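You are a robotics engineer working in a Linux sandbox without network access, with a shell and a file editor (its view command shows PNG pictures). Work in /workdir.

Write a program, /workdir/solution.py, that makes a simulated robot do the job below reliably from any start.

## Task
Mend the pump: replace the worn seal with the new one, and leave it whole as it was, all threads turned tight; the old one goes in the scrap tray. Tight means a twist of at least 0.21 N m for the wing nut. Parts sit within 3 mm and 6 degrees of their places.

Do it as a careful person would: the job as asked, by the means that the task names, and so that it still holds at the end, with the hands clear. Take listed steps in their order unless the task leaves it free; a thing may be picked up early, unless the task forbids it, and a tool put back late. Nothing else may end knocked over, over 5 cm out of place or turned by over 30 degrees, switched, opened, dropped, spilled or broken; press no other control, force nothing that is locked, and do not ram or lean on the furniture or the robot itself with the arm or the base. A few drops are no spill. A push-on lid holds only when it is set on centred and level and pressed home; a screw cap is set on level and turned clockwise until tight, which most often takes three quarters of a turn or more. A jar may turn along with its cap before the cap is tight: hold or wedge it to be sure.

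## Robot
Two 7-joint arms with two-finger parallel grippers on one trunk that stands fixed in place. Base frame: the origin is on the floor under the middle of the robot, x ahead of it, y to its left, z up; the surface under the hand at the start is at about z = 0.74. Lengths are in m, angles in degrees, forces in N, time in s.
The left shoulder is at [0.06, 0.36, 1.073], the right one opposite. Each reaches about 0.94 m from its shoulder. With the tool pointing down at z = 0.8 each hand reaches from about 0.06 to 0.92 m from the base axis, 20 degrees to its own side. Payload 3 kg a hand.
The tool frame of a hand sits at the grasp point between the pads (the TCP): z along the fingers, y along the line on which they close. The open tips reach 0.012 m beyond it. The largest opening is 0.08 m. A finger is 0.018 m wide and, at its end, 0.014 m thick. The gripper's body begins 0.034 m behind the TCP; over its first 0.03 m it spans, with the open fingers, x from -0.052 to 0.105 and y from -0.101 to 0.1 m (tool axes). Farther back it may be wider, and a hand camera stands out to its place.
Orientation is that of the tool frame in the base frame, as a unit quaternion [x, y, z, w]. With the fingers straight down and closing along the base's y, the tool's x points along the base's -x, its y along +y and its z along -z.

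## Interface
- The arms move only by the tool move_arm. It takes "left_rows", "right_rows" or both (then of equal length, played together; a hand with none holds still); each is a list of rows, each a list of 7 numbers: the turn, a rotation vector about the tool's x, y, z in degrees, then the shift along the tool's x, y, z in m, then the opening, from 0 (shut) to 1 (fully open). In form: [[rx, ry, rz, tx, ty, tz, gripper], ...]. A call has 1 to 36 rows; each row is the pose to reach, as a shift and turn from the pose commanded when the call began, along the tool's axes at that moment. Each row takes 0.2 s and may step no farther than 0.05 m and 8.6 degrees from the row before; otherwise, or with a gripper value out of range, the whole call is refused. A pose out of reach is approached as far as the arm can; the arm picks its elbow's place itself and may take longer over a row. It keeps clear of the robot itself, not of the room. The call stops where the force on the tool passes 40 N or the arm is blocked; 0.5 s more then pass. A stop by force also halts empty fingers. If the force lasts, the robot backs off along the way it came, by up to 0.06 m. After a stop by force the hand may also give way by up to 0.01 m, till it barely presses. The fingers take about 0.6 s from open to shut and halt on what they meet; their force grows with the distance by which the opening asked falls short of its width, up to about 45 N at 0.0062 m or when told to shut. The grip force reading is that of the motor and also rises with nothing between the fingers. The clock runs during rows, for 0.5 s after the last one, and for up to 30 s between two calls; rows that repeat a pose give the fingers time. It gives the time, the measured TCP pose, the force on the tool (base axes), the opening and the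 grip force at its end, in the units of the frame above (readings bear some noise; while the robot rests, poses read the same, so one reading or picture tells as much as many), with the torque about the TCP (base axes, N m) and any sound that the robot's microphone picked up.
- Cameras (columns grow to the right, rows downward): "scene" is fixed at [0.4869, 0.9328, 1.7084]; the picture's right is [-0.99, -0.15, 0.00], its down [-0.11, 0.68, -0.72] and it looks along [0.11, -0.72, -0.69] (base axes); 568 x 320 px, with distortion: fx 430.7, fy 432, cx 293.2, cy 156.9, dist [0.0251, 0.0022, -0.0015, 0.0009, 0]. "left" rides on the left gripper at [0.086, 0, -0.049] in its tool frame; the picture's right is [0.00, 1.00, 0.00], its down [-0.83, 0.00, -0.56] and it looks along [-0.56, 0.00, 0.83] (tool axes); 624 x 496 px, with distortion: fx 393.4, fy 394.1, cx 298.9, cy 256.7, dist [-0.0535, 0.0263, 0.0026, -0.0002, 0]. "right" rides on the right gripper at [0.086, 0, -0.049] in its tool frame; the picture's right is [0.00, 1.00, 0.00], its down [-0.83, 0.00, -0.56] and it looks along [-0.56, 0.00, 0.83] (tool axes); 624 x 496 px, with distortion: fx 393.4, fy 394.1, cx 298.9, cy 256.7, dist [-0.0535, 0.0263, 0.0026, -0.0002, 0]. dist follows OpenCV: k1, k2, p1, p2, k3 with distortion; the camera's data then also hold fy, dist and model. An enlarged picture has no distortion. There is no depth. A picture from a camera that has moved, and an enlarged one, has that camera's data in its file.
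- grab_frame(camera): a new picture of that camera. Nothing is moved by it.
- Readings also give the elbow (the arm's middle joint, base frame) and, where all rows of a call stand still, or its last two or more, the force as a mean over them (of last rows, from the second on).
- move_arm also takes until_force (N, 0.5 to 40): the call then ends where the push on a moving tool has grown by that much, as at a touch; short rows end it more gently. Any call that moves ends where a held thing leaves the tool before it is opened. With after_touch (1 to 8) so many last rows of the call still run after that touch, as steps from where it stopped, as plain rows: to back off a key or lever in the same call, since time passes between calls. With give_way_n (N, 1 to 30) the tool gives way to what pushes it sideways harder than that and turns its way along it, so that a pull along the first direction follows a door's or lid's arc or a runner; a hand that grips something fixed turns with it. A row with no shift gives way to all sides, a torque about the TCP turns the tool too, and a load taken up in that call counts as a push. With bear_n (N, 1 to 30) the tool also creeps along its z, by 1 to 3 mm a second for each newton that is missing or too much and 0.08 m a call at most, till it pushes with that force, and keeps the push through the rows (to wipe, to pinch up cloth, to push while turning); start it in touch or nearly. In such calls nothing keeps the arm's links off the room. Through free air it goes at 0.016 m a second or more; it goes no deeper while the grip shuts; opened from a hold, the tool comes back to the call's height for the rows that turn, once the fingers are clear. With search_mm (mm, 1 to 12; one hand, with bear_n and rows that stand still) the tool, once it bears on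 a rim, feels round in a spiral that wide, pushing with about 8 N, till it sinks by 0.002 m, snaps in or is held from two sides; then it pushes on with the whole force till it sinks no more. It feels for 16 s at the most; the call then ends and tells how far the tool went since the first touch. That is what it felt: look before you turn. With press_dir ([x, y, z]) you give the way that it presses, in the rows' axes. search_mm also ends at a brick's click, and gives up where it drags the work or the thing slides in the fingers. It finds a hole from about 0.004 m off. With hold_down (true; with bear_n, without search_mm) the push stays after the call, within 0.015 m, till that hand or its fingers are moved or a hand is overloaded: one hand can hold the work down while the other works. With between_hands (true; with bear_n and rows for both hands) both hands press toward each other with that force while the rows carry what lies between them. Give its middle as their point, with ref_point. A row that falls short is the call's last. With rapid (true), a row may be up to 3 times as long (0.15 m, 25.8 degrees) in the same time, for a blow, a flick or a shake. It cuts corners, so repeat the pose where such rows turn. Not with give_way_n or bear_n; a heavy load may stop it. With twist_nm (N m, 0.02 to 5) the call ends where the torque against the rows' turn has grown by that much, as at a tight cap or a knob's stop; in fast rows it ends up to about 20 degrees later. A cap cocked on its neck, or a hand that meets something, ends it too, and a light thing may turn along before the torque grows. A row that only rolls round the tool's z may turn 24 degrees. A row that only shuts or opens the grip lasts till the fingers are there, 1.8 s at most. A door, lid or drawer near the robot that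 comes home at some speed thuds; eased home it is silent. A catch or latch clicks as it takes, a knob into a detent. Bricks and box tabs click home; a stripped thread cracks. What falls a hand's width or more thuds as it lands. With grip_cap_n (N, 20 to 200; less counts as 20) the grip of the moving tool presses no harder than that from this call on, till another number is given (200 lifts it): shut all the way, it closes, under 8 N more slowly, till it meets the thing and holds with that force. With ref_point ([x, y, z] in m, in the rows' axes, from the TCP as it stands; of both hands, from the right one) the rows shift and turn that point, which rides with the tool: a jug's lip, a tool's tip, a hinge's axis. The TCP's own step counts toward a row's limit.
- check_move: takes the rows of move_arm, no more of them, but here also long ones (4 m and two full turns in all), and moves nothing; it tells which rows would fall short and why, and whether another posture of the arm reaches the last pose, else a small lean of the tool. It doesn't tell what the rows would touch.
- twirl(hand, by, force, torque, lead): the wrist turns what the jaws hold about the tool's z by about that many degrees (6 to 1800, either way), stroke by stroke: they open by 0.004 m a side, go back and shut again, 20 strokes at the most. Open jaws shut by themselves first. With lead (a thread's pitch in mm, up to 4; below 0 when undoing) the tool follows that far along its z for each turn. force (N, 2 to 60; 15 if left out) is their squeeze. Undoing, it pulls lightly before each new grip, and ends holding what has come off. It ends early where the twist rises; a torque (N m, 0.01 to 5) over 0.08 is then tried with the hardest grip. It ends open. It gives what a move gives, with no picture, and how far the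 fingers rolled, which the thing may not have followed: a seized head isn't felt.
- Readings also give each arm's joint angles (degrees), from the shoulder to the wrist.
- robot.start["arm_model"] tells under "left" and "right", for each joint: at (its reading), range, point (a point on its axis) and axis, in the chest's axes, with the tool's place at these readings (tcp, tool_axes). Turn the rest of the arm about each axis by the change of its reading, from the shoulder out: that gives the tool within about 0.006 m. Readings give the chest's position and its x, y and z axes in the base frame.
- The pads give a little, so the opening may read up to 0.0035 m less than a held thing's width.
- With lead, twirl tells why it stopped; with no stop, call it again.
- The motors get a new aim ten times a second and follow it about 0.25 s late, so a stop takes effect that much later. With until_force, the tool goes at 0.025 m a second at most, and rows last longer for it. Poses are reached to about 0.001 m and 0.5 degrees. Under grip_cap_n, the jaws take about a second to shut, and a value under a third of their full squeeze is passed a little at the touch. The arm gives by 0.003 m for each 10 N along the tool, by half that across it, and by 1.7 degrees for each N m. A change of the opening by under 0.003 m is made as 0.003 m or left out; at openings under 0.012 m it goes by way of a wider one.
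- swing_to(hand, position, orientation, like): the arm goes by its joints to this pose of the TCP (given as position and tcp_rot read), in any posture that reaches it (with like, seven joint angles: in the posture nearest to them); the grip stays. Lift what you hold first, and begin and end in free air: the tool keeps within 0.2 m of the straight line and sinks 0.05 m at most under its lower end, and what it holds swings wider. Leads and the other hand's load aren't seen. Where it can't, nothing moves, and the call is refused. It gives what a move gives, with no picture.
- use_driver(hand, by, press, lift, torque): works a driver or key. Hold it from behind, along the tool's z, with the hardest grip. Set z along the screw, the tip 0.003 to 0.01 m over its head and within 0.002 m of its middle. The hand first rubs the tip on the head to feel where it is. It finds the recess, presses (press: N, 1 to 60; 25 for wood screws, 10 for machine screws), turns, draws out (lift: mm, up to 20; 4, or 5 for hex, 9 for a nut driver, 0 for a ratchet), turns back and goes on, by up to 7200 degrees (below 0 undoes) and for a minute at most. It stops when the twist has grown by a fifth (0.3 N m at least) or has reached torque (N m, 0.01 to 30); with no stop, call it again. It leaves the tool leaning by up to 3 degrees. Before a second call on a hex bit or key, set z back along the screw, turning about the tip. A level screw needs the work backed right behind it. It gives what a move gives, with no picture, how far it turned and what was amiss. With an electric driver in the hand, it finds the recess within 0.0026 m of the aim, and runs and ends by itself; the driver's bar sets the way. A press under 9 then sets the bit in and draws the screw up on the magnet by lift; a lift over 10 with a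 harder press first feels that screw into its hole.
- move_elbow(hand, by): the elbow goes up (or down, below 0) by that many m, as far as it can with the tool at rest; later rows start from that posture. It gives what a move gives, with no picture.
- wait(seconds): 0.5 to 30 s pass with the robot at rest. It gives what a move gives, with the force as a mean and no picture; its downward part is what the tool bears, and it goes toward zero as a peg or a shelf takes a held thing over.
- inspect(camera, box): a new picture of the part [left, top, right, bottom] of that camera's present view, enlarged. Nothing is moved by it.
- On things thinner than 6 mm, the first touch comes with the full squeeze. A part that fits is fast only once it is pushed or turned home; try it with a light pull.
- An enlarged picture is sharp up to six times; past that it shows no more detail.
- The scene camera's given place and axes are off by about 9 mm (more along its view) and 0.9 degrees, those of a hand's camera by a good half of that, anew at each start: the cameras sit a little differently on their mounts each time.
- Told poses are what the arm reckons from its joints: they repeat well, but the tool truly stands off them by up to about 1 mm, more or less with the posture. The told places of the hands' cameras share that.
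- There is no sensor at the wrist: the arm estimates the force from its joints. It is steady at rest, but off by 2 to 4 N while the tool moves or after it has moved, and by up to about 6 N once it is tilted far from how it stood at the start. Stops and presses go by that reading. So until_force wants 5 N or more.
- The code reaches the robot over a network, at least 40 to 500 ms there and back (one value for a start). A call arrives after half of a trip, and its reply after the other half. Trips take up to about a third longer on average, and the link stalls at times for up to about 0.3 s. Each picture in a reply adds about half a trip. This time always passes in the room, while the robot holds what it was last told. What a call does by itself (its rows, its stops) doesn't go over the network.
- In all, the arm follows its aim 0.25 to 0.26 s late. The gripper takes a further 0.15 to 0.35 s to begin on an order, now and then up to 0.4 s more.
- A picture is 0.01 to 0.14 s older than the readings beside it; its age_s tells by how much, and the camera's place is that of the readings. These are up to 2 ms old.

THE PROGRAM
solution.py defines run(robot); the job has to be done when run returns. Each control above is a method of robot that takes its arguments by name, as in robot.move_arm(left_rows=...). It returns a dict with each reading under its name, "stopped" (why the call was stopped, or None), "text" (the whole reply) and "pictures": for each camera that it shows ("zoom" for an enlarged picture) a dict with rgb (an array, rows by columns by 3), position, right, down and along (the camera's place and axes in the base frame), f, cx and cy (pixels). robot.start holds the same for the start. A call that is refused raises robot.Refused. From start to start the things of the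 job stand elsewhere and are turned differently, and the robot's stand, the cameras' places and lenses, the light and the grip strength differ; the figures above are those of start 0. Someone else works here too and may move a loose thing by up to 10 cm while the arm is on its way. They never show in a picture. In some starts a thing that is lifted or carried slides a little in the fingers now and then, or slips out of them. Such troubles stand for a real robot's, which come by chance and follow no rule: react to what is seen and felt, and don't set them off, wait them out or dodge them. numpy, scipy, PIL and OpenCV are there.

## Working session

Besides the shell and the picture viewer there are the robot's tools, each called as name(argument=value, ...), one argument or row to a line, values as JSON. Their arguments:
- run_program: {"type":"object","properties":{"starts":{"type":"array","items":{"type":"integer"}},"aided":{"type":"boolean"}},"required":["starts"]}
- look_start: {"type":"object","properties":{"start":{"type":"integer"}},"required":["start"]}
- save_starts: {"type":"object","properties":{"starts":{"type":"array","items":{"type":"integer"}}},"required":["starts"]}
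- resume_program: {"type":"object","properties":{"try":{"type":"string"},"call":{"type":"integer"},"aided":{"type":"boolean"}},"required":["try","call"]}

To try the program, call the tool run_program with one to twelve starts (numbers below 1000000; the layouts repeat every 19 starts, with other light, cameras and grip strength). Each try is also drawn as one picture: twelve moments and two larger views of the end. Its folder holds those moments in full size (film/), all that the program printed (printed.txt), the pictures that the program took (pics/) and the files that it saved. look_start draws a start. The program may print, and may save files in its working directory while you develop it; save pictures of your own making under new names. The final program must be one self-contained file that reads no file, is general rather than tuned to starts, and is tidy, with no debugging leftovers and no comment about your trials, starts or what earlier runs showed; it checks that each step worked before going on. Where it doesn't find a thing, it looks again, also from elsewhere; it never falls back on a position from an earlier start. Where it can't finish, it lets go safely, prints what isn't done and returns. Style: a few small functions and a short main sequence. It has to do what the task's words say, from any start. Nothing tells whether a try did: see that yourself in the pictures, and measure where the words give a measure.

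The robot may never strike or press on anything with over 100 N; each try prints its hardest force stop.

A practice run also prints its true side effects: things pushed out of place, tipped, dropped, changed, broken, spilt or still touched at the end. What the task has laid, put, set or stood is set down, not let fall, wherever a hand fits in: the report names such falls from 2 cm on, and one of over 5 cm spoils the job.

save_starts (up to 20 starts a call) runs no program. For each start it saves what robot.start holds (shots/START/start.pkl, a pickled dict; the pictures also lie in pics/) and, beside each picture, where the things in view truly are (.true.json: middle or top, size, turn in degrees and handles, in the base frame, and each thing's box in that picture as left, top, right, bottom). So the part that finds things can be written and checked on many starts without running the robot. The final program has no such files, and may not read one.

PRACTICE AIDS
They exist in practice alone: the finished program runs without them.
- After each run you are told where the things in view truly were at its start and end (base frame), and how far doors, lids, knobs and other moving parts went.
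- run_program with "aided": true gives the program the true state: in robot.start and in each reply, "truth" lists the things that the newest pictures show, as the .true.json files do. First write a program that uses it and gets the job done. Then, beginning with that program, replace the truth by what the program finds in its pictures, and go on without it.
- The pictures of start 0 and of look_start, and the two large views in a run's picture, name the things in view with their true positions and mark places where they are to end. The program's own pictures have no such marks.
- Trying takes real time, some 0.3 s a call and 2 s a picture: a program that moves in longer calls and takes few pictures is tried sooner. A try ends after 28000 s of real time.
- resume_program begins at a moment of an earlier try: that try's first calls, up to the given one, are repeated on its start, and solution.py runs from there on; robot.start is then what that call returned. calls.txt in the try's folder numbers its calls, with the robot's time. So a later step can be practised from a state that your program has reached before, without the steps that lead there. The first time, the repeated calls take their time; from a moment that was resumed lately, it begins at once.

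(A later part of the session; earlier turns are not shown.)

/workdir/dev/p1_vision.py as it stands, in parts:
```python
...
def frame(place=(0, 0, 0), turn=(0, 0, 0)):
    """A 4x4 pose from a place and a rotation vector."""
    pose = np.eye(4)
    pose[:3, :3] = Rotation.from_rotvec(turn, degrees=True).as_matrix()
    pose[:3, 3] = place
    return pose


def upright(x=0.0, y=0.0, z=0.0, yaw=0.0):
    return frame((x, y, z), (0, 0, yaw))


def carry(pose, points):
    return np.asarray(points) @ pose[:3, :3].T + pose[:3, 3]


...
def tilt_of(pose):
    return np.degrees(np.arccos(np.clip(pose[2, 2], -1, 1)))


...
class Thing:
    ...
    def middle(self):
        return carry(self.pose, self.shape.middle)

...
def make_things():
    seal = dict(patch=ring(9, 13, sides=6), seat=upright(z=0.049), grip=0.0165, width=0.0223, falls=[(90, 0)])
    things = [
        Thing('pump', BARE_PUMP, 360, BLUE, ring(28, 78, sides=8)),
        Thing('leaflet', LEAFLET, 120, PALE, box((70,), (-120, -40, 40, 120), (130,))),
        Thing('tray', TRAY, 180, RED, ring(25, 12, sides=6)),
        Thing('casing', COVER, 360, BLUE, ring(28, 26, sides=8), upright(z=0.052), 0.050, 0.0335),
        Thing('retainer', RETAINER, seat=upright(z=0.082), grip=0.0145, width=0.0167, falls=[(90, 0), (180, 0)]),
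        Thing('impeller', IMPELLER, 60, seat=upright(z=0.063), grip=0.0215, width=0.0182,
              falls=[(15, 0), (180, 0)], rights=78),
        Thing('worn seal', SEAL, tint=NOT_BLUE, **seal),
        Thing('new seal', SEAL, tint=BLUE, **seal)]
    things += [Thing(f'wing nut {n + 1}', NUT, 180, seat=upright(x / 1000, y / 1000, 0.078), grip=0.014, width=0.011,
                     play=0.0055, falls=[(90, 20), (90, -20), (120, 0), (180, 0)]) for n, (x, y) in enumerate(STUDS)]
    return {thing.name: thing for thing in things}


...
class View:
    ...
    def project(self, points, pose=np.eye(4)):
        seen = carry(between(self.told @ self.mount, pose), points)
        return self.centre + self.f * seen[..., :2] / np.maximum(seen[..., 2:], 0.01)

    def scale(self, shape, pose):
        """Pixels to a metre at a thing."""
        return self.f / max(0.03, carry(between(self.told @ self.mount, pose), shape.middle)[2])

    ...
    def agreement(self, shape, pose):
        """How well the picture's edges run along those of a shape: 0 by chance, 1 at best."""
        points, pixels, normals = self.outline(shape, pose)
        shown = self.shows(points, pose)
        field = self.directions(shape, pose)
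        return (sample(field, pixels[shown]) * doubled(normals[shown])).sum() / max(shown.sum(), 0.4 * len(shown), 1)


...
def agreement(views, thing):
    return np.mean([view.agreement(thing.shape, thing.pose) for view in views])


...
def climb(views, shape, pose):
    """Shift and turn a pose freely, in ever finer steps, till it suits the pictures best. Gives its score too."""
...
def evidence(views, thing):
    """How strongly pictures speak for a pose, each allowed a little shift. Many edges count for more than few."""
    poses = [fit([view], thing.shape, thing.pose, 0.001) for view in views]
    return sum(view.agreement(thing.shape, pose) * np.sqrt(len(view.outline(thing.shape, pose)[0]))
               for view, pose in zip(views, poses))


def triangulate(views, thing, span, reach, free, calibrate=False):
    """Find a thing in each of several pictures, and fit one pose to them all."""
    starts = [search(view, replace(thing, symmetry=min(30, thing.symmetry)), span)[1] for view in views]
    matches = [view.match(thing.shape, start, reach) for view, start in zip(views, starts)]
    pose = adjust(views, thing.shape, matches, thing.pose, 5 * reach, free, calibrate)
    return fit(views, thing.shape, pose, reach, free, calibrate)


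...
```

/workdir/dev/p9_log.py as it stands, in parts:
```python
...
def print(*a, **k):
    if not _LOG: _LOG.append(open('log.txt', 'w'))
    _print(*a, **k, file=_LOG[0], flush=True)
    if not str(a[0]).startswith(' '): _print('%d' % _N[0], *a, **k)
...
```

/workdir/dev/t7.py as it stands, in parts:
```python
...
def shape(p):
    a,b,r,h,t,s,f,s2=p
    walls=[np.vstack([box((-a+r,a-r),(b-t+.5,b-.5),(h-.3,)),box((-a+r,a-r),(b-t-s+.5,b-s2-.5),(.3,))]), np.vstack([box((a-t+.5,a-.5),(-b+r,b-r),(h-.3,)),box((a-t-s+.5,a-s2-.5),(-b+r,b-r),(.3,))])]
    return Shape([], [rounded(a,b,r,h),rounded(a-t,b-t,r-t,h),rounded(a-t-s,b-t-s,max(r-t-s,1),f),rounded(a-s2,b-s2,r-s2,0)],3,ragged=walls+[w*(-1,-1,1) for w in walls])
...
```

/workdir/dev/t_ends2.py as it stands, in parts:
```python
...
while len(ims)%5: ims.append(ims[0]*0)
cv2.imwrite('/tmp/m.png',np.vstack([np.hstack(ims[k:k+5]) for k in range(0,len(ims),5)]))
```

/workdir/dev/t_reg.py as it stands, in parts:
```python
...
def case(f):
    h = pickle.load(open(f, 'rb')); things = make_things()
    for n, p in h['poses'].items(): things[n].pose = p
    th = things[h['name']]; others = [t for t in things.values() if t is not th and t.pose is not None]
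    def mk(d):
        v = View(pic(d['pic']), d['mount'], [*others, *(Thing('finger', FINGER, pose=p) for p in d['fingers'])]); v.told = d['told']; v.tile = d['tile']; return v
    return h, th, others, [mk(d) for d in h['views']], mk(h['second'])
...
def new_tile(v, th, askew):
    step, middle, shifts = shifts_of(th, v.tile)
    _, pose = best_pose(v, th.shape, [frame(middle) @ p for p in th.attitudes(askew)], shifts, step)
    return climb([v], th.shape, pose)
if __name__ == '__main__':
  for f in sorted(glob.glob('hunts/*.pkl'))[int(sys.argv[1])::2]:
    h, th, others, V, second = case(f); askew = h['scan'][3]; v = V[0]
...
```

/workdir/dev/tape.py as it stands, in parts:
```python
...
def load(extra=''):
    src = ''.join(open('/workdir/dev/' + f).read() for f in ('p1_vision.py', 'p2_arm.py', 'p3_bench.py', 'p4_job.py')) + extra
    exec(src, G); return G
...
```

```bash
cd /workdir/dev; pgrep -f t_reg.py; cat > t_reg2.py <<'EOF'
from t_reg import *
for f in sorted(glob.glob('hunts/*.pkl'))[int(sys.argv[1])::2]:
    h, th, others, V, second = case(f); askew = h['scan'][3]; v = V[0]
    if not len(v.tile) or askew and th.name == 'impeller': continue
    cache = f'/tmp/nt_{f[6:]}'
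    try: s, pose = pickle.load(open(cache, 'rb'))
    except OSError: s, pose = new_tile(v, th, askew); pickle.dump((s, pose), open(cache, 'wb'))
    views = [v, second]; find = replace(th, pose=pose); shape = th.shape
    ends = [find.pose, find.pose @ frame((0, 0, 2 * find.shape.middle[2]), (180, 0, 0))]
    A = [triangulate(views, replace(find, pose=p), 0.012, shape.radius / 12, range(6)) for p in ends]
    B = [climb(views, shape, p) for p in A]
    ev = lambda p: evidence(views, replace(th, pose=p))
    def d(p): return '%.2f %.2f d %4.1f t %3.0f' % (*(w.agreement(shape, p) for w in views), 1000 * np.linalg.norm(carry(p, shape.middle) - h['middle']), tilt_of(p))
    ea = [ev(p) for p in A]; eb = [ev(p) for _, p in B]; sb = [s for s, _ in B]
    print('%-10s t %3d %-18s | tri %s m %.2f | climb ev %s m %.2f | by score t %3.0f m %.2f' % (h['name'].rstrip(' 123'), h['tilt'], f[6:-4], d(A[np.argmax(ea)]), min(ea) / max(ea), d(B[np.argmax(eb)][1]), min(eb) / max(eb), tilt_of(B[np.argmax(sb)][1]), min(sb) / max(sb)), flush=True)
EOF
(OMP_NUM_THREADS=1 python3 t_reg2.py 0 > /tmp/f0.txt 2>&1 &) ; OMP_NUM_THREADS=1 timeout 570 python3 t_reg2.py 1 > /tmp/f1.txt 2>&1; sleep 5; pgrep -f t_reg2; cat /tmp/f0.txt /tmp/f1.txt | sort
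```

```text
12829
casing     t   0 050_start449_170   0 | old 0.69 px  0.3 z  -0.2 t   0 | new 0.57/0.70 px  0.3 z   1.4 t   0 | false
casing     t   0 042_start406_241   | tri 0.65 0.73 d  0.5 t   1 m 0.11 | climb ev 0.66 0.72 d  0.6 t   0 m 0.66 | by score t   0 m 0.92
casing     t   0 048_start433_704   | tri 0.73 0.75 d  1.1 t   0 m 0.19 | climb ev 0.73 0.75 d  1.1 t   0 m 0.72 | by score t   0 m 0.98
casing     t   0 048_start434_420   | tri 0.72 0.74 d  0.7 t   0 m 0.28 | climb ev 0.72 0.74 d  0.8 t   0 m 0.69 | by score t   0 m 0.96
casing     t   0 048_start435_478   | tri 0.78 0.80 d  0.6 t   0 m 0.23 | climb ev 0.78 0.80 d  0.7 t   0 m 0.68 | by score t   0 m 0.92
casing     t   0 048_start436_187   | tri 0.70 0.75 d  0.5 t   0 m 0.15 | climb ev 0.70 0.75 d  0.5 t   0 m 0.68 | by score t   0 m 0.92
casing     t   0 048_start439_160   | tri 0.72 0.71 d  0.4 t   0 m 0.08 | climb ev 0.73 0.71 d  0.5 t   0 m 0.11 | by score t   0 m 0.15
casing     t   0 049_start436_174   | tri 0.69 0.71 d  0.7 t   0 m 0.12 | climb ev 0.69 0.71 d  0.8 t   0 m 0.16 | by score t   0 m 0.23
casing     t   0 049_start439_149   | tri 0.72 0.76 d  0.7 t   0 m 0.12 | climb ev 0.72 0.75 d  0.7 t   0 m 0.68 | by score t   0 m 0.92
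casing     t   0 049_start442_549   | tri 0.78 0.75 d  0.5 t   0 m 0.26 | climb ev 0.77 0.76 d  0.4 t   0 m 0.67 | by score t   0 m 0.93
casing     t   0 049_start443_138   | tri 0.58 0.67 d  0.4 t   0 m 0.07 | climb ev 0.58 0.67 d  0.3 t   0 m 0.62 | by score t   0 m 0.83
casing     t   0 050_start436_181   | tri 0.72 0.73 d  0.4 t   0 m 0.17 | climb ev 0.72 0.73 d  0.4 t   0 m 0.66 | by score t   0 m 0.91
casing     t   0 050_start441_333   | tri 0.66 0.75 d  0.3 t   0 m 0.07 | climb ev 0.67 0.74 d  0.2 t   0 m 0.11 | by score t   0 m 0.17
casing     t   0 050_start449_170   | tri 0.69 0.75 d  0.3 t   0 m 0.09 | climb ev 0.69 0.75 d  0.3 t   0 m 0.66 | by score t   0 m 0.89
casing     t   0 055_start459_242   | tri 0.70 0.76 d  0.6 t   0 m 0.13 | climb ev 0.70 0.76 d  0.6 t   0 m 0.65 | by score t   0 m 0.90
casing     t   8 050_start448_309   | tri 0.72 0.65 d  0.4 t   8 m 0.13 | climb ev 0.72 0.65 d  0.6 t   8 m 0.21 | by score t   8 m 0.34
impeller   t   0 048_start436_487   | tri 0.53 0.58 d 11.2 t 178 m 0.65 | climb ev 0.59 0.63 d  0.7 t   1 m 0.78 | by score t   1 m 0.91
impeller   t   0 048_start439_214   | tri 0.62 0.67 d  0.6 t   0 m 0.29 | climb ev 0.61 0.67 d  0.5 t   1 m 0.82 | by score t   1 m 0.92
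impeller   t   0 048_start439_248   | tri 0.60 0.61 d 12.1 t 179 m 0.49 | climb ev 0.60 0.64 d  0.7 t   1 m 0.85 | by score t   1 m 0.96
impeller   t   0 049_start439_200   | tri 0.60 0.66 d  0.7 t   1 m 0.26 | climb ev 0.58 0.64 d  0.7 t   1 m 0.86 | by score t   1 m 0.95
impeller   t   0 049_start442_457   | tri 0.52 0.57 d 12.1 t 180 m 0.43 | climb ev 0.57 0.55 d  0.3 t   1 m 0.84 | by score t   1 m 0.94
impeller   t   0 049_start443_254   | tri 0.56 0.59 d  1.3 t   1 m 0.41 | climb ev 0.53 0.61 d  1.2 t   1 m 0.84 | by score t   1 m 0.93
impeller   t   0 050_start441_477   | tri 0.53 0.59 d  0.9 t   0 m 0.31 | climb ev 0.56 0.62 d  0.5 t   1 m 0.82 | by score t   1 m 0.91
impeller   t   0 050_start445_767   | tri 0.61 0.69 d  0.4 t   0 m 0.84 | climb ev 0.61 0.69 d  0.7 t   2 m 0.83 | by score t   2 m 0.92
impeller   t   0 050_start447_313   | tri 0.50 0.52 d 12.2 t 178 m 0.63 | climb ev 0.53 0.60 d  0.4 t   1 m 0.81 | by score t   1 m 0.92
impeller   t   0 050_start448_663   | tri 0.53 0.63 d  0.4 t   0 m 0.29 | climb ev 0.57 0.64 d  0.6 t   1 m 0.27 | by score t   1 m 0.35
impeller   t   0 055_start453_235   0 | old 0.58 px  0.2 z   0.3 t   0 | new 0.53/0.59 px  0.2 z  -3.7 t   1 | false 0.11>0.07/0.09 0.17>0.06/0.06
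impeller   t   0 055_start453_235   | tri 0.61 0.66 d  1.2 t   1 m 0.80 | climb ev 0.59 0.65 d  1.1 t   1 m 0.82 | by score t   1 m 0.90
impeller   t   0 055_start460_219   0 | old 0.62 px  0.3 z  -0.5 t   0 | new 0.53/0.61 px  0.2 z  -3.3 t   1 | false 0.20>0.05/0.06 0.13>0.09/0.08
impeller   t   0 055_start460_219   | tri 0.55 0.57 d  0.8 t   0 m 0.34 | climb ev 0.55 0.57 d  0.6 t   0 m 0.81 | by score t   0 m 0.92
impeller   t   1 050_start436_251   | tri 0.28 0.27 d  1.3 t   5 m 0.29 | climb ev 0.61 0.62 d  0.5 t   1 m 0.81 | by score t   1 m 0.98
impeller   t   8 048_start437_230   | tri 0.60 0.57 d  0.2 t   8 m 0.21 | climb ev 0.59 0.54 d  0.3 t   8 m 0.85 | by score t   8 m 0.94
impeller   t   8 048_start438_226   | tri 0.24 0.24 d  0.6 t  15 m 0.78 | climb ev 0.55 0.61 d  0.3 t   7 m 0.83 | by score t   7 m 0.93
impeller   t   9 049_start412_369   | tri 0.26 0.22 d  1.2 t  16 m 0.73 | climb ev 0.55 0.60 d  0.9 t   8 m 0.84 | by score t   8 m 0.93
impeller   t 180 048_start436_264   | tri 0.58 0.62 d  0.6 t 180 m 0.31 | climb ev 0.59 0.65 d  0.8 t 179 m 0.84 | by score t 179 m 0.79
new seal   t   0 048_start432_270   | tri 0.89 0.86 d  0.5 t   0 m 0.88 | climb ev 0.89 0.88 d  0.5 t   0 m 0.87 | by score t   0 m 0.77
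new seal   t   0 048_start433_310   | tri 0.84 0.88 d  0.6 t   1 m 0.82 | climb ev 0.86 0.89 d  0.7 t   1 m 0.84 | by score t   1 m 0.73
new seal   t   0 048_start433_619   | tri 0.85 0.90 d  0.3 t   1 m 0.86 | climb ev 0.86 0.90 d  0.3 t   1 m 0.77 | by score t   1 m 0.72
new seal   t   0 048_start435_383   | tri 0.87 0.82 d  0.5 t   0 m 0.91 | climb ev 0.87 0.85 d  0.7 t   0 m 0.84 | by score t   0 m 0.75
new seal   t   0 048_start436_423   | tri 0.87 0.69 d  0.4 t   1 m 0.86 | climb ev 0.81 0.86 d  0.6 t   1 m 0.88 | by score t   1 m 0.78
new seal   t   0 048_start440_319   | tri 0.87 0.85 d  0.4 t   1 m 0.91 | climb ev 0.87 0.85 d  0.3 t   0 m 0.90 | by score t   0 m 0.78
new seal   t   0 048_start440_360   | tri 0.87 0.85 d  0.7 t   1 m 0.90 | climb ev 0.87 0.86 d  0.7 t   0 m 0.90 | by score t   0 m 0.78
new seal   t   0 049_start442_399   | tri 0.73 0.82 d  0.6 t 179 m 1.00 | climb ev 0.74 0.82 d  0.7 t 179 m 0.86 | by score t  13 m 0.97
new seal   t   0 049_start443_414   | tri 0.56 0.44 d  4.6 t 172 m 0.93 | climb ev 0.53 0.87 d  0.3 t   1 m 0.80 | by score t   1 m 0.76
new seal   t   0 050_start436_313   | tri 0.69 0.89 d  1.4 t   1 m 0.87 | climb ev 0.78 0.85 d  1.3 t   1 m 0.80 | by score t   1 m 0.77
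new seal   t   0 050_start436_383   | tri 0.65 0.61 d  0.9 t 173 m 0.98 | climb ev 0.68 0.80 d  0.9 t 179 m 1.00 | by score t   2 m 0.89
new seal   t   0 050_start445_677   | tri 0.78 0.73 d  0.4 t 180 m 0.70 | climb ev 0.77 0.77 d  0.4 t 180 m 0.76 | by score t 180 m 0.87
new seal   t   0 050_start445_735   | tri 0.68 0.79 d  0.3 t 180 m 1.00 | climb ev 0.73 0.77 d  0.4 t 179 m 1.00 | by score t   1 m 0.88
new seal   t   0 050_start447_248   | tri 0.85 0.88 d  0.5 t   1 m 0.83 | climb ev 0.85 0.90 d  0.4 t   1 m 0.77 | by score t   1 m 0.71
new seal   t   1 050_start448_543   | tri 0.63 0.14 d 55.8 t   8 m 0.74 | climb ev 0.53 0.11 d 53.1 t  13 m 0.90 | by score t  13 m 0.66
new seal   t   1 050_start448_585   | tri 0.86 0.88 d  0.7 t   1 m 0.89 | climb ev 0.87 0.88 d  0.6 t   0 m 0.81 | by score t   0 m 0.72
new seal   t  89 048_start435_313   | tri 0.71 0.68 d  0.6 t  89 m 0.91 | climb ev 0.69 0.69 d  0.6 t  89 m 0.92 | by score t  90 m 0.99
new seal   t  89 048_start435_359   | tri 0.74 0.66 d  0.5 t  89 m 0.74 | climb ev 0.75 0.67 d  0.5 t  89 m 0.77 | by score t  89 m 0.93
new seal   t  90 048_start433_595   | tri 0.82 0.79 d  0.2 t  90 m 0.66 | climb ev 0.81 0.80 d  0.2 t  90 m 0.65 | by score t  90 m 0.71
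new seal   t  90 048_start436_402   | tri 0.76 0.80 d  0.5 t  90 m 0.71 | climb ev 0.77 0.78 d  0.5 t  90 m 0.71 | by score t  90 m 0.97
new seal   t  91 048_start412_1257  | tri 0.79 0.74 d  0.4 t  91 m 0.68 | climb ev 0.80 0.77 d  0.3 t  92 m 0.65 | by score t  92 m 0.69
new seal   t  91 048_start412_1329  | tri 0.66 0.62 d  0.4 t  90 m 0.75 | climb ev 0.62 0.69 d  0.5 t  90 m 0.76 | by score t  90 m 0.90
new seal   t  91 048_start436_379   | tri 0.68 0.78 d  0.6 t  91 m 0.71 | climb ev 0.68 0.79 d  0.6 t  91 m 0.71 | by score t  91 m 0.75
new seal   t  91 049_start443_381   | tri 0.73 0.42 d  0.4 t  90 m 0.63 | climb ev 0.73 0.45 d  0.4 t  91 m 0.70 | by score t  91 m 0.91
new seal   t 179 048_start435_336   | tri 0.78 0.84 d  0.4 t 179 m 0.94 | climb ev 0.78 0.84 d  0.5 t 179 m 0.94 | by score t   1 m 0.92
new seal   t 179 049_start443_354   | tri 0.70 0.74 d  0.4 t 179 m 0.99 | climb ev 0.69 0.81 d  0.3 t 180 m 0.96 | by score t   2 m 0.93
new seal   t 179 050_start436_359   | tri 0.77 0.82 d  0.5 t 179 m 0.99 | climb ev 0.78 0.82 d  0.6 t 179 m 0.99 | by score t   1 m 0.89
new seal   t 180 048_start436_344   | tri 0.79 0.79 d  0.6 t 180 m 0.99 | climb ev 0.79 0.80 d  0.6 t 179 m 0.99 | by score t   1 m 0.89
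new seal   t 180 049_start443_321   | tri 0.77 0.85 d  0.4 t 180 m 0.95 | climb ev 0.78 0.85 d  0.4 t 179 m 0.95 | by score t   1 m 0.93
retainer   t   0 049_start442_502   | tri 0.76 0.79 d  1.4 t   0 m 0.80 | climb ev 0.75 0.80 d  1.4 t   1 m 0.81 | by score t   1 m 0.82
retainer   t   0 049_start443_221   | tri 0.38 0.77 d  1.2 t   1 m 0.74 | climb ev 0.54 0.68 d  0.8 t   1 m 0.75 | by score t   1 m 0.85
retainer   t   0 049_start444_147   | tri 0.75 0.49 d  1.1 t   0 m 0.81 | climb ev 0.61 0.76 d  0.7 t   1 m 0.82 | by score t   1 m 0.86
retainer   t   0 050_start436_1541  | tri 0.71 0.79 d  0.7 t   1 m 0.82 | climb ev 0.71 0.79 d  0.7 t   1 m 0.83 | by score t   1 m 0.84
retainer   t   0 050_start445_1068  | tri 0.77 0.81 d  1.0 t   0 m 0.81 | climb ev 0.77 0.83 d  1.1 t   1 m 0.80 | by score t   1 m 0.82
retainer   t   0 050_start445_1094  | tri 0.77 0.83 d  0.6 t   1 m 0.81 | climb ev 0.77 0.83 d  0.6 t   1 m 0.81 | by score t   1 m 0.82
retainer   t   0 050_start445_1128  | tri 0.81 0.80 d  0.6 t   0 m 0.80 | climb ev 0.81 0.80 d  0.6 t   1 m 0.80 | by score t   1 m 0.82
retainer   t   0 050_start445_211   | tri 0.78 0.79 d  1.3 t   0 m 0.80 | climb ev 0.78 0.83 d  1.4 t   1 m 0.81 | by score t   1 m 0.82
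retainer   t   0 050_start447_349   | tri 0.75 0.39 d  1.0 t   1 m 0.72 | climb ev 0.52 0.78 d  0.6 t   2 m 0.85 | by score t   2 m 0.90
retainer   t   0 050_start447_390   | tri 0.48 0.79 d  1.2 t   1 m 0.76 | climb ev 0.60 0.78 d  0.7 t   2 m 0.84 | by score t   2 m 0.89
retainer   t   0 050_start448_705   | tri 0.62 0.79 d  0.2 t   1 m 0.81 | climb ev 0.65 0.78 d  0.3 t   0 m 0.81 | by score t   0 m 0.83
retainer   t   0 050_start449_353   | tri 0.58 0.80 d  1.4 t   1 m 0.84 | climb ev 0.65 0.79 d  1.7 t   1 m 0.85 | by score t   1 m 0.87
retainer   t   0 050_start449_450   0 | old 0.77 px  0.9 z   0.3 t   1 | new 0.73/0.77 px  0.9 z   0.7 t   1 | false 0.20>0.24/0.24 0.43>0.18/0.15
retainer   t   0 050_start449_450   | tri 0.76 0.76 d  1.2 t   0 m 0.82 | climb ev 0.76 0.77 d  1.2 t   0 m 0.82 | by score t   0 m 0.83
retainer   t   1 049_start437_174   | tri 0.84 0.43 d  0.3 t   1 m 0.66 | climb ev 0.63 0.76 d  0.7 t   1 m 0.77 | by score t   1 m 0.81
retainer   t   1 049_start443_191   | tri 0.63 0.70 d  0.4 t   1 m 0.71 | climb ev 0.65 0.73 d  0.3 t   1 m 0.72 | by score t   1 m 0.72
retainer   t   1 050_start436_451   | tri 0.69 0.76 d  0.5 t   1 m 0.84 | climb ev 0.69 0.76 d  0.4 t   1 m 0.81 | by score t   1 m 0.82
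retainer   t  85 050_start445_1048  | tri 0.69 0.62 d  0.7 t  85 m 0.77 | climb ev 0.72 0.67 d  0.8 t  87 m 0.74 | by score t  87 m 0.81
retainer   t  85 050_start447_161   | tri 0.71 0.42 d  0.3 t  85 m 0.76 | climb ev 0.68 0.55 d  0.8 t  85 m 0.78 | by score t  85 m 0.85
retainer   t  86 050_start449_416   | tri 0.58 0.64 d  0.3 t  86 m 0.68 | climb ev 0.62 0.66 d  0.1 t  85 m 0.71 | by score t  85 m 0.91
retainer   t  88 050_start436_1488  | tri 0.68 0.58 d  0.5 t  88 m 0.61 | climb ev 0.68 0.68 d  0.8 t  88 m 0.74 | by score t  88 m 0.83
retainer   t  89 050_start447_187   | tri 0.42 0.63 d  0.5 t  89 m 0.82 | climb ev 0.29 0.64 d  2.6 t  94 m 0.65 | by score t  94 m 0.93
retainer   t  90 050_start436_1516  | tri 0.63 0.58 d  0.7 t  90 m 0.74 | climb ev 0.64 0.62 d  0.7 t  90 m 0.73 | by score t  90 m 0.89
retainer   t  90 050_start437_201   | tri 0.74 0.58 d  0.5 t  90 m 0.69 | climb ev 0.75 0.70 d  0.9 t  90 m 0.69 | by score t  90 m 0.88
retainer   t  92 050_start437_175   | tri 0.60 0.47 d  0.5 t  92 m 0.93 | climb ev 0.55 0.69 d  0.3 t  91 m 0.93 | by score t  91 m 0.85
retainer   t 177 050_start448_367   | tri 0.66 0.73 d  0.2 t 178 m 0.84 | climb ev 0.68 0.74 d  1.0 t 179 m 0.86 | by score t 179 m 0.86
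retainer   t 179 050_start436_1388  | tri 0.68 0.77 d  0.5 t 179 m 0.85 | climb ev 0.68 0.77 d  0.5 t 180 m 0.85 | by score t 180 m 0.86
retainer   t 179 050_start436_1430  | tri 0.69 0.77 d  0.5 t 179 m 0.85 | climb ev 0.70 0.77 d  0.4 t 180 m 0.84 | by score t 180 m 0.85
retainer   t 179 050_start436_1455  | tri 0.70 0.76 d  0.6 t 179 m 0.85 | climb ev 0.71 0.77 d  0.6 t 179 m 0.84 | by score t 179 m 0.85
retainer   t 179 050_start448_391   | tri 0.74 0.55 d  0.4 t 179 m 0.85 | climb ev 0.69 0.74 d  0.8 t 179 m 0.85 | by score t 179 m 0.87
retainer   t 179 050_start449_391   0 | old 0.68 px  0.5 z  -1.7 t 180 | new 0.66/0.70 px  0.4 z  -1.8 t 179 | false 0.00>-0.00/0.00 0.07>0.18/0.18
retainer   t 179 050_start449_391   | tri 0.69 0.79 d  0.8 t 179 m 0.85 | climb ev 0.69 0.79 d  0.8 t 180 m 0.85 | by score t 180 m 0.84
retainer   t 180 050_start436_1361  | tri 0.68 0.77 d  0.6 t 180 m 0.85 | climb ev 0.69 0.77 d  0.6 t 180 m 0.85 | by score t 180 m 0.85
retainer   t 180 050_start436_1404  | tri 0.67 0.76 d  0.3 t 180 m 0.85 | climb ev 0.67 0.76 d  0.4 t 180 m 0.85 | by score t 180 m 0.86
wing nut   t   0 050_start436_1730  | tri 0.64 0.69 d  0.7 t   0 m 0.48 | climb ev 0.65 0.70 d  0.6 t   1 m 0.47 | by score t   1 m 0.50
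wing nut   t   0 050_start436_1768  | tri 0.60 0.67 d  0.7 t   0 m 0.44 | climb ev 0.63 0.68 d  0.7 t   1 m 0.48 | by score t   1 m 0.48
wing nut   t   0 050_start436_1798  | tri 0.51 0.71 d  0.6 t   1 m 0.53 | climb ev 0.52 0.70 d  0.5 t   0 m 0.55 | by score t   0 m 0.59
wing nut   t   0 050_start437_72    | tri 0.53 0.75 d  0.6 t   1 m 0.42 | climb ev 0.56 0.74 d  0.6 t   1 m 0.39 | by score t   1 m 0.45
wing nut   t   0 050_start441_116   | tri 0.59 0.71 d  0.6 t   0 m 0.45 | climb ev 0.59 0.72 d  0.5 t   0 m 0.45 | by score t   0 m 0.49
wing nut   t   0 050_start441_164   | tri 0.59 0.71 d  0.6 t   0 m 0.43 | climb ev 0.61 0.71 d  0.5 t   1 m 0.43 | by score t   1 m 0.45
wing nut   t   0 050_start441_277   | tri 0.67 0.60 d  0.8 t   0 m 0.53 | climb ev 0.67 0.60 d  0.9 t   1 m 0.56 | by score t   1 m 0.57
wing nut   t   0 050_start445_167   | tri 0.70 0.53 d  0.5 t   0 m 0.51 | climb ev 0.68 0.61 d  0.6 t   1 m 0.51 | by score t   1 m 0.57
wing nut   t   0 050_start445_1753  | tri 0.75 0.66 d  0.4 t   1 m 0.45 | climb ev 0.75 0.66 d  0.4 t   1 m 0.49 | by score t   1 m 0.54
wing nut   t   0 050_start446_141   | tri 0.53 0.69 d  1.1 t   0 m 0.62 | climb ev 0.54 0.69 d  1.0 t   0 m 0.65 | by score t   0 m 0.62
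wing nut   t   0 050_start446_70    | tri 0.35 0.37 d  8.0 t 179 m 0.65 | climb ev 0.34 0.41 d  8.0 t 176 m 0.62 | by score t 176 m 0.67
wing nut   t   0 050_start448_167   | tri 0.61 0.63 d  1.0 t   1 m 0.59 | climb ev 0.66 0.63 d  1.2 t   0 m 0.56 | by score t   0 m 0.61
wing nut   t   0 050_start448_89    | tri 0.66 0.65 d  0.7 t   0 m 0.41 | climb ev 0.67 0.65 d  0.7 t   0 m 0.41 | by score t   0 m 0.43
wing nut   t   0 050_start449_113   | tri 0.56 0.67 d  0.4 t   0 m 0.32 | climb ev 0.57 0.67 d  0.4 t   0 m 0.47 | by score t   0 m 0.48
wing nut   t   0 050_start449_530   | tri 0.69 0.74 d  1.4 t   0 m 0.47 | climb ev 0.69 0.75 d  1.4 t   0 m 0.47 | by score t   0 m 0.51
wing nut   t   1 050_start445_80    | tri 0.54 0.70 d  0.6 t   1 m 0.14 | climb ev 0.54 0.70 d  0.7 t   0 m 0.26 | by score t   0 m 0.26
wing nut   t  85 048_start438_101   | tri 0.54 0.57 d  0.2 t  90 m 0.24 | climb ev 0.52 0.61 d  0.1 t  90 m 0.24 | by score t  90 m 0.23
wing nut   t  89 049_start412_605   | tri 0.59 0.62 d  0.5 t  89 m 0.11 | climb ev 0.61 0.65 d  0.8 t  90 m 0.29 | by score t  90 m 0.33
wing nut   t  89 049_start442_693   | tri 0.62 0.57 d  0.5 t  91 m 0.30 | climb ev 0.60 0.67 d  0.5 t  90 m 0.29 | by score t  90 m 0.31
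wing nut   t  89 050_start441_249   | tri 0.56 0.50 d  0.1 t  89 m 0.18 | climb ev 0.53 0.57 d  0.1 t  88 m 0.20 | by score t  88 m 0.23
wing nut   t  90 048_start432_495   | tri 0.59 0.62 d  0.5 t  90 m 0.24 | climb ev 0.60 0.66 d  0.4 t  90 m 0.26 | by score t  90 m 0.28
wing nut   t  90 049_start442_758   | tri 0.57 0.63 d  0.5 t  89 m 0.11 | climb ev 0.58 0.64 d  0.4 t  90 m 0.18 | by score t  90 m 0.22
wing nut   t  91 048_start438_80    | tri 0.59 0.60 d  0.6 t  91 m 0.15 | climb ev 0.60 0.61 d  0.6 t  91 m 0.16 | by score t  91 m 0.19
wing nut   t  91 050_start448_137   | tri 0.48 0.60 d  0.2 t  91 m 0.28 | climb ev 0.53 0.57 d  0.4 t  90 m 0.25 | by score t  90 m 0.31
wing nut   t 117 049_start442_670   | tri 0.46 0.62 d  0.6 t 118 m 0.26 | climb ev 0.52 0.58 d  0.6 t 120 m 0.33 | by score t 120 m 0.28
wing nut   t 118 049_start412_183   | tri 0.42 0.61 d  0.4 t 118 m 0.21 | climb ev 0.43 0.64 d  0.4 t 119 m 0.31 | by score t 119 m 0.33
wing nut   t 120 048_start434_124   | tri 0.51 0.57 d  0.5 t 120 m 0.27 | climb ev 0.52 0.60 d  0.7 t 120 m 0.31 | by score t 120 m 0.26
wing nut   t 121 048_start434_96    | tri 0.45 0.58 d  0.5 t 121 m 0.12 | climb ev 0.46 0.61 d  0.6 t 121 m 0.30 | by score t 121 m 0.29
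wing nut   t 121 049_start412_159   | tri 0.66 0.58 d  0.4 t 121 m 0.26 | climb ev 0.70 0.59 d  0.4 t 118 m 0.27 | by score t 118 m 0.27
wing nut   t 121 049_start412_581   | tri 0.50 0.55 d  0.7 t 122 m 0.15 | climb ev 0.51 0.59 d  0.7 t 121 m 0.25 | by score t 121 m 0.27
wing nut   t 122 049_start442_736   | tri 0.63 0.42 d  0.6 t 122 m 0.37 | climb ev 0.62 0.47 d  0.5 t 122 m 0.38 | by score t 122 m 0.34
wing nut   t 123 049_start442_714   | tri 0.44 0.50 d  0.4 t 123 m 0.26 | climb ev 0.44 0.53 d  0.2 t 122 m 0.22 | by score t 122 m 0.26
wing nut   t 162 050_start445_1723  | tri 0.60 0.53 d  0.5 t 162 m 0.48 | climb ev 0.61 0.56 d  0.4 t 161 m 0.51 | by score t 161 m 0.52
worn seal  t   0 048_start437_553   | tri 0.55 0.70 d  1.1 t   1 m 0.95 | climb ev 0.56 0.70 d  1.1 t   1 m 0.98 | by score t   1 m 0.80
worn seal  t   0 048_start438_277   | tri 0.67 0.70 d  0.4 t   0 m 0.92 | climb ev 0.68 0.72 d  0.4 t   1 m 0.93 | by score t   1 m 0.81
worn seal  t   0 048_start438_314   | tri 0.69 0.45 d  0.6 t   1 m 0.93 | climb ev 0.63 0.54 d  0.7 t   1 m 0.97 | by score t   1 m 0.85
worn seal  t   0 048_start439_308   | tri 0.65 0.50 d  1.5 t   1 m 0.94 | climb ev 0.62 0.58 d  1.2 t   1 m 0.94 | by score t   1 m 0.87
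worn seal  t   0 048_start440_282   | tri 0.56 0.67 d  1.2 t   1 m 0.90 | climb ev 0.56 0.69 d  1.3 t   1 m 0.94 | by score t   1 m 0.83
worn seal  t   0 049_start412_426   | tri 0.61 0.64 d  0.4 t   1 m 0.69 | climb ev 0.62 0.65 d  0.4 t   0 m 0.68 | by score t   0 m 0.60
worn seal  t   0 049_start439_243   | tri 0.62 0.65 d  0.9 t   1 m 0.89 | climb ev 0.61 0.67 d  1.0 t   1 m 0.89 | by score t   1 m 0.79
worn seal  t   0 049_start442_326   | tri 0.69 0.70 d  0.5 t   0 m 0.78 | climb ev 0.69 0.71 d  0.5 t   0 m 0.69 | by score t   0 m 0.63
worn seal  t   0 049_start444_216   | tri 0.60 0.72 d  0.5 t   1 m 0.80 | climb ev 0.61 0.71 d  0.5 t   1 m 0.80 | by score t   1 m 0.71
worn seal  t   0 049_start444_294   | tri 0.63 0.62 d  1.0 t   1 m 0.99 | climb ev 0.54 0.59 d  2.1 t 179 m 0.99 | by score t   0 m 0.88
worn seal  t   0 050_start445_442   | tri 0.07 0.04 d 24.8 t   8 m 0.60 | climb ev 0.08 0.07 d 24.7 t   5 m 0.71 | by score t   5 m 0.53
worn seal  t   0 050_start449_223   | tri 0.57 0.72 d  0.6 t   1 m 0.84 | climb ev 0.59 0.73 d  0.6 t   1 m 0.83 | by score t   1 m 0.73
worn seal  t   1 048_start440_240   | tri 0.61 0.70 d  0.4 t   1 m 0.85 | climb ev 0.64 0.69 d  0.4 t   1 m 0.88 | by score t   1 m 0.78
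worn seal  t   1 049_start442_358   | tri 0.75 0.70 d  0.1 t   1 m 0.87 | climb ev 0.75 0.76 d  0.3 t   1 m 0.87 | by score t   1 m 0.77
worn seal  t   1 050_start441_417   | tri 0.69 0.72 d  0.5 t   1 m 0.84 | climb ev 0.68 0.73 d  0.4 t   1 m 0.85 | by score t   1 m 0.75
worn seal  t   1 050_start449_266   0 | old 0.68 px  0.3 z  -0.7 t   2 | new 0.59/0.63 px  1.1 z  -1.4 t  14 | false 0.59>0.16/0.18 0.40>0.12/0.14
worn seal  t   1 050_start449_266   | tri 0.61 0.60 d  0.5 t   4 m 0.74 | climb ev 0.69 0.69 d  0.6 t   1 m 0.81 | by score t   1 m 0.74
worn seal  t 178 049_start444_244   | tri 0.33 0.57 d  0.9 t 178 m 0.94 | climb ev 0.37 0.57 d  0.8 t 179 m 0.95 | by score t   1 m 0.79
worn seal  t 179 049_start444_269   | tri 0.62 0.66 d  1.1 t   1 m 0.98 | climb ev 0.62 0.67 d  1.1 t   0 m 0.98 | by score t   0 m 0.88
worn seal  t 180 048_start437_320   | tri 0.57 0.51 d  0.4 t 180 m 0.99 | climb ev 0.61 0.70 d  1.3 t   1 m 1.00 | by score t   1 m 0.84
worn seal  t 180 048_start437_417   | tri 0.60 0.67 d  1.2 t   1 m 0.99 | climb ev 0.60 0.69 d  1.0 t   1 m 0.96 | by score t   1 m 0.83
```

```bash
cd /workdir/dev; python3 - <<'EOF'
import pickle
H = pickle.load(open('/tmp/hunts.pkl', 'rb'))
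for h in H:
    if 'seal' in h['name'] and h['run'][:3] in ('048','049','050'): print(h['run'], h['scan'][0], h['name'], h['tilt'], h['middle'], h['true'])
EOF
grep -n "new seal" /workdir/runs/050_start436/log.txt | cut -c1-220 | head -60
```

```text
048_start412 1018 worn seal 0 [ 0.478 -0.02   0.747]  TRUE [0.477, -0.02, 0.747] yaw -86.0 tilt 0
048_start412 1257 new seal 91 [0.589 0.219 0.753]  TRUE [0.588, 0.219, 0.751] yaw 144.0 tilt 90
048_start412 1284 new seal 0 [0.425 0.219 0.747]  TRUE [0.424, 0.219, 0.747] yaw 133.0 tilt 0
048_start412 1329 new seal 91 [0.502 0.145 0.751]  TRUE [0.501, 0.145, 0.751] yaw 109.0 tilt 90
048_start412 1361 new seal 0 [0.624 0.254 0.747]  TRUE [0.623, 0.254, 0.747] yaw 77.0 tilt 0
048_start432 238 new seal 0 [0.612 0.065 0.747]  TRUE [0.613, 0.065, 0.747] yaw 69.0 tilt 0
048_start432 270 new seal 0 [ 0.552 -0.026  0.747]  TRUE [0.553, -0.027, 0.747] yaw 112.0 tilt 0
048_start433 206 worn seal 0 [0.616 0.082 0.748]  TRUE [0.616, 0.081, 0.747] yaw 45.0 tilt 180
048_start433 249 worn seal 0 [0.66  0.023 0.748]  TRUE [0.661, 0.024, 0.747] yaw 43.0 tilt 180
048_start433 310 new seal 0 [0.52  0.018 0.748]  TRUE [0.52, 0.018, 0.747] yaw -72.0 tilt 0
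048_start433 595 new seal 90 [0.555 0.139 0.752]  TRUE [0.555, 0.138, 0.751] yaw -119.0 tilt 90
048_start433 619 new seal 0 [0.49  0.108 0.748]  TRUE [0.49, 0.107, 0.747] yaw -17.0 tilt 0
048_start434 241 worn seal 0 [ 0.581 -0.009  0.747]  TRUE [0.582, -0.01, 0.747] yaw -88.0 tilt 0
048_start434 270 worn seal 0 [ 0.663 -0.077  0.747]  TRUE [0.663, -0.077, 0.747] yaw -87.0 tilt 0
048_start435 231 worn seal 0 [0.646 0.11  0.747]  TRUE [0.646, 0.111, 0.747] yaw -91.0 tilt 0
048_start435 270 worn seal 0 [ 0.677 -0.012  0.747]  TRUE [0.677, -0.012, 0.747] yaw -76.0 tilt 0
048_start435 313 new seal 89 [ 0.625 -0.212  0.753]  TRUE [0.625, -0.212, 0.751] yaw 43.0 tilt 90
048_start435 336 new seal 179 [ 0.671 -0.222  0.749]  
048_start435 359 new seal 89 [ 0.556 -0.191  0.754]  TRUE [0.557, -0.191, 0.751] yaw -89.0 tilt 90
048_start435 383 new seal 0 [ 0.515 -0.189  0.751]  TRUE [0.516, -0.189, 0.747] yaw 108.0 tilt 0
048_start436 344 new seal 180 [0.734 0.187 0.747]  TRUE [0.734, 0.187, 0.747] yaw 82.0 tilt 180
048_start436 379 new seal 91 [0.744 0.238 0.751]  TRUE [0.744, 0.238, 0.751] yaw -160.0 tilt 90
048_start436 402 new seal 90 [0.652 0.328 0.751]  TRUE [0.652, 0.328, 0.751] yaw -100.0 tilt 90
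048_start436 423 new seal 0 [0.605 0.348 0.747]  TRUE [0.604, 0.347, 0.747] yaw -106.0 tilt 0
048_start437 287 worn seal 0 [0.764 0.086 0.747]  TRUE [0.764, 0.086, 0.747] yaw -78.0 tilt 180
048_start437 320 worn seal 180 [0.764 0.086 0.747]  TRUE [0.764, 0.086, 0.747] yaw -78.0 tilt 180
048_start437 355 worn seal 0 [0.764 0.086 0.747]  TRUE [0.764, 0.086, 0.747] yaw -78.0 tilt 180
048_start437 387 worn seal 0 [0.764 0.086 0.747]  TRUE [0.764, 0.086, 0.747] yaw -78.0 tilt 180
048_start437 417 worn seal 180 [0.764 0.086 0.747]  TRUE [0.764, 0.086, 0.747] yaw -78.0 tilt 180
048_start437 450 worn seal 0 [0.764 0.086 0.747]  TRUE [0.764, 0.086, 0.747] yaw -78.0 tilt 180
048_start437 484 worn seal 0 [0.764 0.086 0.747]  TRUE [0.764, 0.086, 0.747] yaw -78.0 tilt 180
048_start437 519 worn seal 0 [0.764 0.086 0.747]  TRUE [0.764, 0.086, 0.747] yaw -78.0 tilt 180
048_start437 553 worn seal 0 [0.764 0.086 0.747]  TRUE [0.764, 0.086, 0.747] yaw -78.0 tilt 180
048_start438 277 worn seal 0 [0.667 0.135 0.746]  
048_start438 314 worn seal 0 [0.669 0.111 0.746]  TRUE [0.669, 0.112, 0.747] yaw 125.0 tilt 180
048_start439 308 worn seal 0 [0.658 0.103 0.747]  
048_start440 240 worn seal 1 [0.659 0.045 0.752]  TRUE [0.659, 0.044, 0.753] yaw -39.0 tilt 0
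048_start440 282 worn seal 0 [0.66  0.014 0.747]  TRUE [0.66, 0.013, 0.747] yaw 12.0 tilt 180
048_start440 319 new seal 0 [0.763 0.226 0.747]  TRUE [0.763, 0.226, 0.747] yaw 77.0 tilt 0
048_start440 360 new seal 0 [0.762 0.226 0.747]  TRUE [0.762, 0.225, 0.747] yaw 78.0 tilt 0
049_start412 426 worn seal 0 [0.433 0.058 0.747]  TRUE [0.431, 0.058, 0.747] yaw 113.0 tilt 0
049_start439 243 worn seal 0 [0.663 0.101 0.747]  
049_start442 326 worn seal 0 [0.625 0.209 0.795]  TRUE [0.625, 0.21, 0.796] yaw -61.0 tilt 0
049_start442 358 worn seal 1 [0.594 0.001 0.751]  TRUE [0.594, 0.002, 0.751] yaw 142.0 tilt 0
049_start442 399 new seal 0 [0.494 0.28  0.747]  
049_start443 321 new seal 180 [0.665 0.149 0.748]  TRUE [0.666, 0.149, 0.747] yaw -71.0 tilt 180
049_start443 354 new seal 179 [0.633 0.185 0.747]  
049_start443 381 new seal 91 [0.506 0.247 0.754]  TRUE [0.506, 0.246, 0.751] yaw -128.0 tilt 90
049_start443 414 new seal 0 [0.508 0.24  0.746]  TRUE [0.508, 0.239, 0.747] yaw -152.0 tilt 0
049_start444 216 worn seal 0 [0.619 0.001 0.748]  TRUE [0.619, 0.001, 0.747] yaw -90.0 tilt 0
049_start444 244 worn seal 178 [ 0.698 -0.125  0.751]  TRUE [0.698, -0.124, 0.747] yaw -34.0 tilt 180
049_start444 269 worn seal 179 [ 0.698 -0.125  0.75 ]  TRUE [0.698, -0.124, 0.747] yaw -34.0 tilt 180
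049_start444 294 worn seal 0 [ 0.698 -0.125  0.748]  TRUE [0.698, -0.124, 0.747] yaw -34.0 tilt 180
050_start436 313 new seal 0 [0.721 0.211 0.747]  TRUE [0.719, 0.211, 0.747] yaw -171.0 tilt 0
050_start436 359 new seal 179 [0.75  0.201 0.747]  TRUE [0.75, 0.201, 0.747] yaw -7.0 tilt 180
050_start436 383 new seal 0 [0.639 0.345 0.747]  
050_start441 417 worn seal 1 [0.55  0.116 0.751]  TRUE [0.549, 0.116, 0.751] yaw -91.0 tilt 0
050_start445 442 worn seal 0 [0.471 0.013 0.747]  TRUE [0.471, 0.013, 0.747] yaw -38.0 tilt 0
050_start445 677 new seal 0 [ 0.886 -0.162  0.747]  TRUE [0.887, -0.161, 0.747] yaw -80.0 tilt 180
050_start445 735 new seal 0 [ 0.623 -0.145  0.747]  TRUE [0.624, -0.144, 0.747] yaw -49.0 tilt 180
050_start447 248 new seal 0 [ 0.483 -0.013  0.747]  TRUE [0.483, -0.013, 0.747] yaw 39.0 tilt 0
050_start448 543 new seal 1 [0.704 0.057 0.799]  TRUE [0.704, 0.056, 0.799] yaw 95.0 tilt 0
050_start448 585 new seal 1 [0.661 0.028 0.752]  TRUE [0.662, 0.027, 0.753] yaw 103.0 tilt 0
050_start449 223 worn seal 0 [0.582 0.006 0.746]  TRUE [0.582, 0.006, 0.747] yaw -81.0 tilt 0
050_start449 266 worn seal 1 [ 0.612 -0.042  0.752]  TRUE [0.612, -0.042, 0.753] yaw -81.0 tilt 0
25:    27 spot new seal span 0.330 agree 0.77 [0.7122 0.1606 0.7401] yaw 0.0 tilt 0 moved [87.2 50.9  0. ] TRUE [0.712, 0.161, 0.747] yaw -147.0 tilt 0
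26:    27 spot new seal span 0.330 agree 0.54 [0.7118 0.1607 0.7401] yaw 0.0 tilt 0 moved [86.8 51.   0. ] TRUE [0.712, 0.161, 0.747] yaw -147.0 tilt 0
27:    27 spot new seal span 0.330 agree 0.79 [0.7121 0.1604 0.7401] yaw 0.0 tilt 0 moved [87.2 50.7  0. ] TRUE [0.712, 0.161, 0.747] yaw -147.0 tilt 0
231:    278 grasp new seal [0.7121 0.1604 0.7401] yaw 0.0 tilt 0 left [ 0.7121  0.1604  0.758   0.     10.      0.    ] opening 0.0330
233:    280 spot new seal span 0.008 agree 0.90 [0.7119 0.1608 0.7401] yaw 0.0 tilt 0 moved [-0.2  0.5  0. ] TRUE [0.712, 0.161, 0.747] yaw -147.0 tilt 0
239:inject new seal at row 0 of 12 [0.684 0.235 0.792] 
243:Trying again: the new seal left the fingers
244:  289 hunt new seal from [0.6845 0.2344 0.7738] yaw -9.0 tilt 0
246:    313 scan new seal span 0.12  tiles 22: 0.88 [0.7199 0.2111 0.7401] yaw -12.4 tilt 1;
248:    315 confirm new seal [0.7209 0.2112 0.7394] yaw -14.6 tilt 6 [0.77 0.74] TRUE [0.719, 0.211, 0.747] yaw -171.0 tilt 0
249:    315 confirm new seal [0.7199 0.2105 0.7547] yaw -10.1 tilt 178 [0.64 0.6 ] TRUE [0.719, 0.211, 0.747] yaw -171.0 tilt 0
250:found new seal [721. 211. 747.] tilt 0 in 26 calls TRUE [0.719, 0.211, 0.747] yaw -171.0 tilt 0
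251:    315 grasp new seal [0.7209 0.2112 0.7401] yaw -14.6 tilt 0 left [ 0.7209  0.2112  0.7566  0.     -0.     15.4173] opening 0.0329
253:    317 spot new seal span 0.008 agree 0.89 [0.7195 0.2104 0.7401] yaw -14.6 tilt 0 moved [-1.4 -0.8  0. ] TRUE [0.719, 0.211, 0.747] yaw -171.0 tilt 0
259:inject new seal at row 1 of 12 [0.673 0.161 0.841] 
263:Trying again: the new seal left the fingers
264:  326 hunt new seal from [0.6724 0.1602 0.8249] yaw -32.2 tilt 0
266:    359 scan new seal span 0.12  tiles 31: 0.90 [0.7495 0.2006 0.7401] yaw -29.3 tilt 1; 0.48 [0.7201 0.1009 0.7521] yaw -14.3 tilt 89; 0.43 [0.5785 0.1954 0.7521] yaw 0.2 tilt 95; 0.37 [0.6783 0.1063 0.8041] yaw 161
268:    361 confirm new seal [0.7501 0.2008 0.7393] yaw -26.0 tilt 1 [0.88 0.89] TRUE [0.75, 0.201, 0.747] yaw -7.0 tilt 180
269:    361 confirm new seal [0.7499 0.2006 0.7544] yaw -30.0 tilt 179 [0.77 0.82] TRUE [0.75, 0.201, 0.747] yaw -7.0 tilt 180
270:found new seal [750. 201. 747.] tilt 179 in 35 calls TRUE [0.75, 0.201, 0.747] yaw -7.0 tilt 180
271:    361 grasp new seal [0.7499 0.2006 0.7544] yaw -30.0 tilt 179 left [  0.75     0.2007   0.7564  -0.0043 -12.      -0.0206] opening 0.0331
273:    363 spot new seal span 0.008 agree 0.75 [0.75   0.2007 0.7544] yaw -30.0 tilt 179 moved [0.  0.1 0. ] TRUE [0.75, 0.201, 0.747] yaw -7.0 tilt 180
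283:  372 hunt new seal from [0.6453 0.3301 0.7401] yaw -123.0 tilt 0
285:    383 scan new seal span 0.12  tiles 9: 0.88 [0.6396 0.3447 0.7401] yaw -125.4 tilt 1; 0.38 [0.7669 0.376  0.7521] yaw -169.8 tilt 91;
287:    385 confirm new seal [0.6393 0.3447 0.7391] yaw -124.6 tilt 1 [0.74 0.91] 
288:    385 confirm new seal [0.6392 0.3442 0.7546] yaw -124.4 tilt 178 [0.66 0.81] 
289:found new seal [639. 345. 747.] tilt 0 in 13 calls 
290:    385 grasp new seal [0.6393 0.3447 0.7401] yaw -124.6 tilt 0 left [  0.6393   0.3447   0.7566  -0.      -0.     -19.5904] opening 0.0329
292:    387 spot new seal span 0.008 agree 0.83 [0.6388 0.3448 0.7401] yaw -124.6 tilt 0 moved [-0.5  0.1  0. ] 
299:    394 held new seal agree 0.58 [-0.     -0.0001  0.0173] yaw -75.0 tilt 180 TRUE [0.625, 0.11, 0.848] yaw -80.0 tilt 180
307:    401 spot new seal span 0.004 agree 0.78 [0.6244 0.1099 0.7891] yaw -125.0 tilt 0 moved [-0.5  0.2  0. ] 
```

```bash
cd /workdir/dev; cat > t_show.py <<'EOF'
from t_reg import *
ims = []
for name in sys.argv[1:]:
    h, th, others, V, second = case(f'hunts/{name}.pkl')
    for v in (second,):
        im = np.clip(np.exp(v.log) - 12, 0, 255).astype(np.uint8)[..., ::-1]
        c = v.project(h['middle']); r = 0.018 * v.scale(th.shape, upright(*h['middle']))
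        M = np.array([[200 / r, 0, 200 - c[0] * 200 / r], [0, 200 / r, 200 - c[1] * 200 / r]])
        im = cv2.warpAffine(np.ascontiguousarray(im), M, (400, 400), flags=cv2.INTER_CUBIC)
        cv2.putText(im, name + ' ' + h['true'].split('tilt')[-1], (5, 20), 0, .6, (255, 255, 255), 2); ims.append(im)
while len(ims) % 4: ims.append(ims[0] * 0)
cv2.imwrite('/tmp/m.png', np.vstack([np.hstack(ims[k:k + 4]) for k in range(0, len(ims), 4)]))
EOF
python3 t_show.py 048_start432_270 048_start440_319 050_start436_313 050_start447_248 048_start436_344 049_start443_321 050_start445_677 050_start445_735 048_start435_313 048_start436_402 048_start433_595 048_start412_1257 048_start438_314 048_start437_320 049_start444_216 049_start412_426
```

```text
(no output)
```

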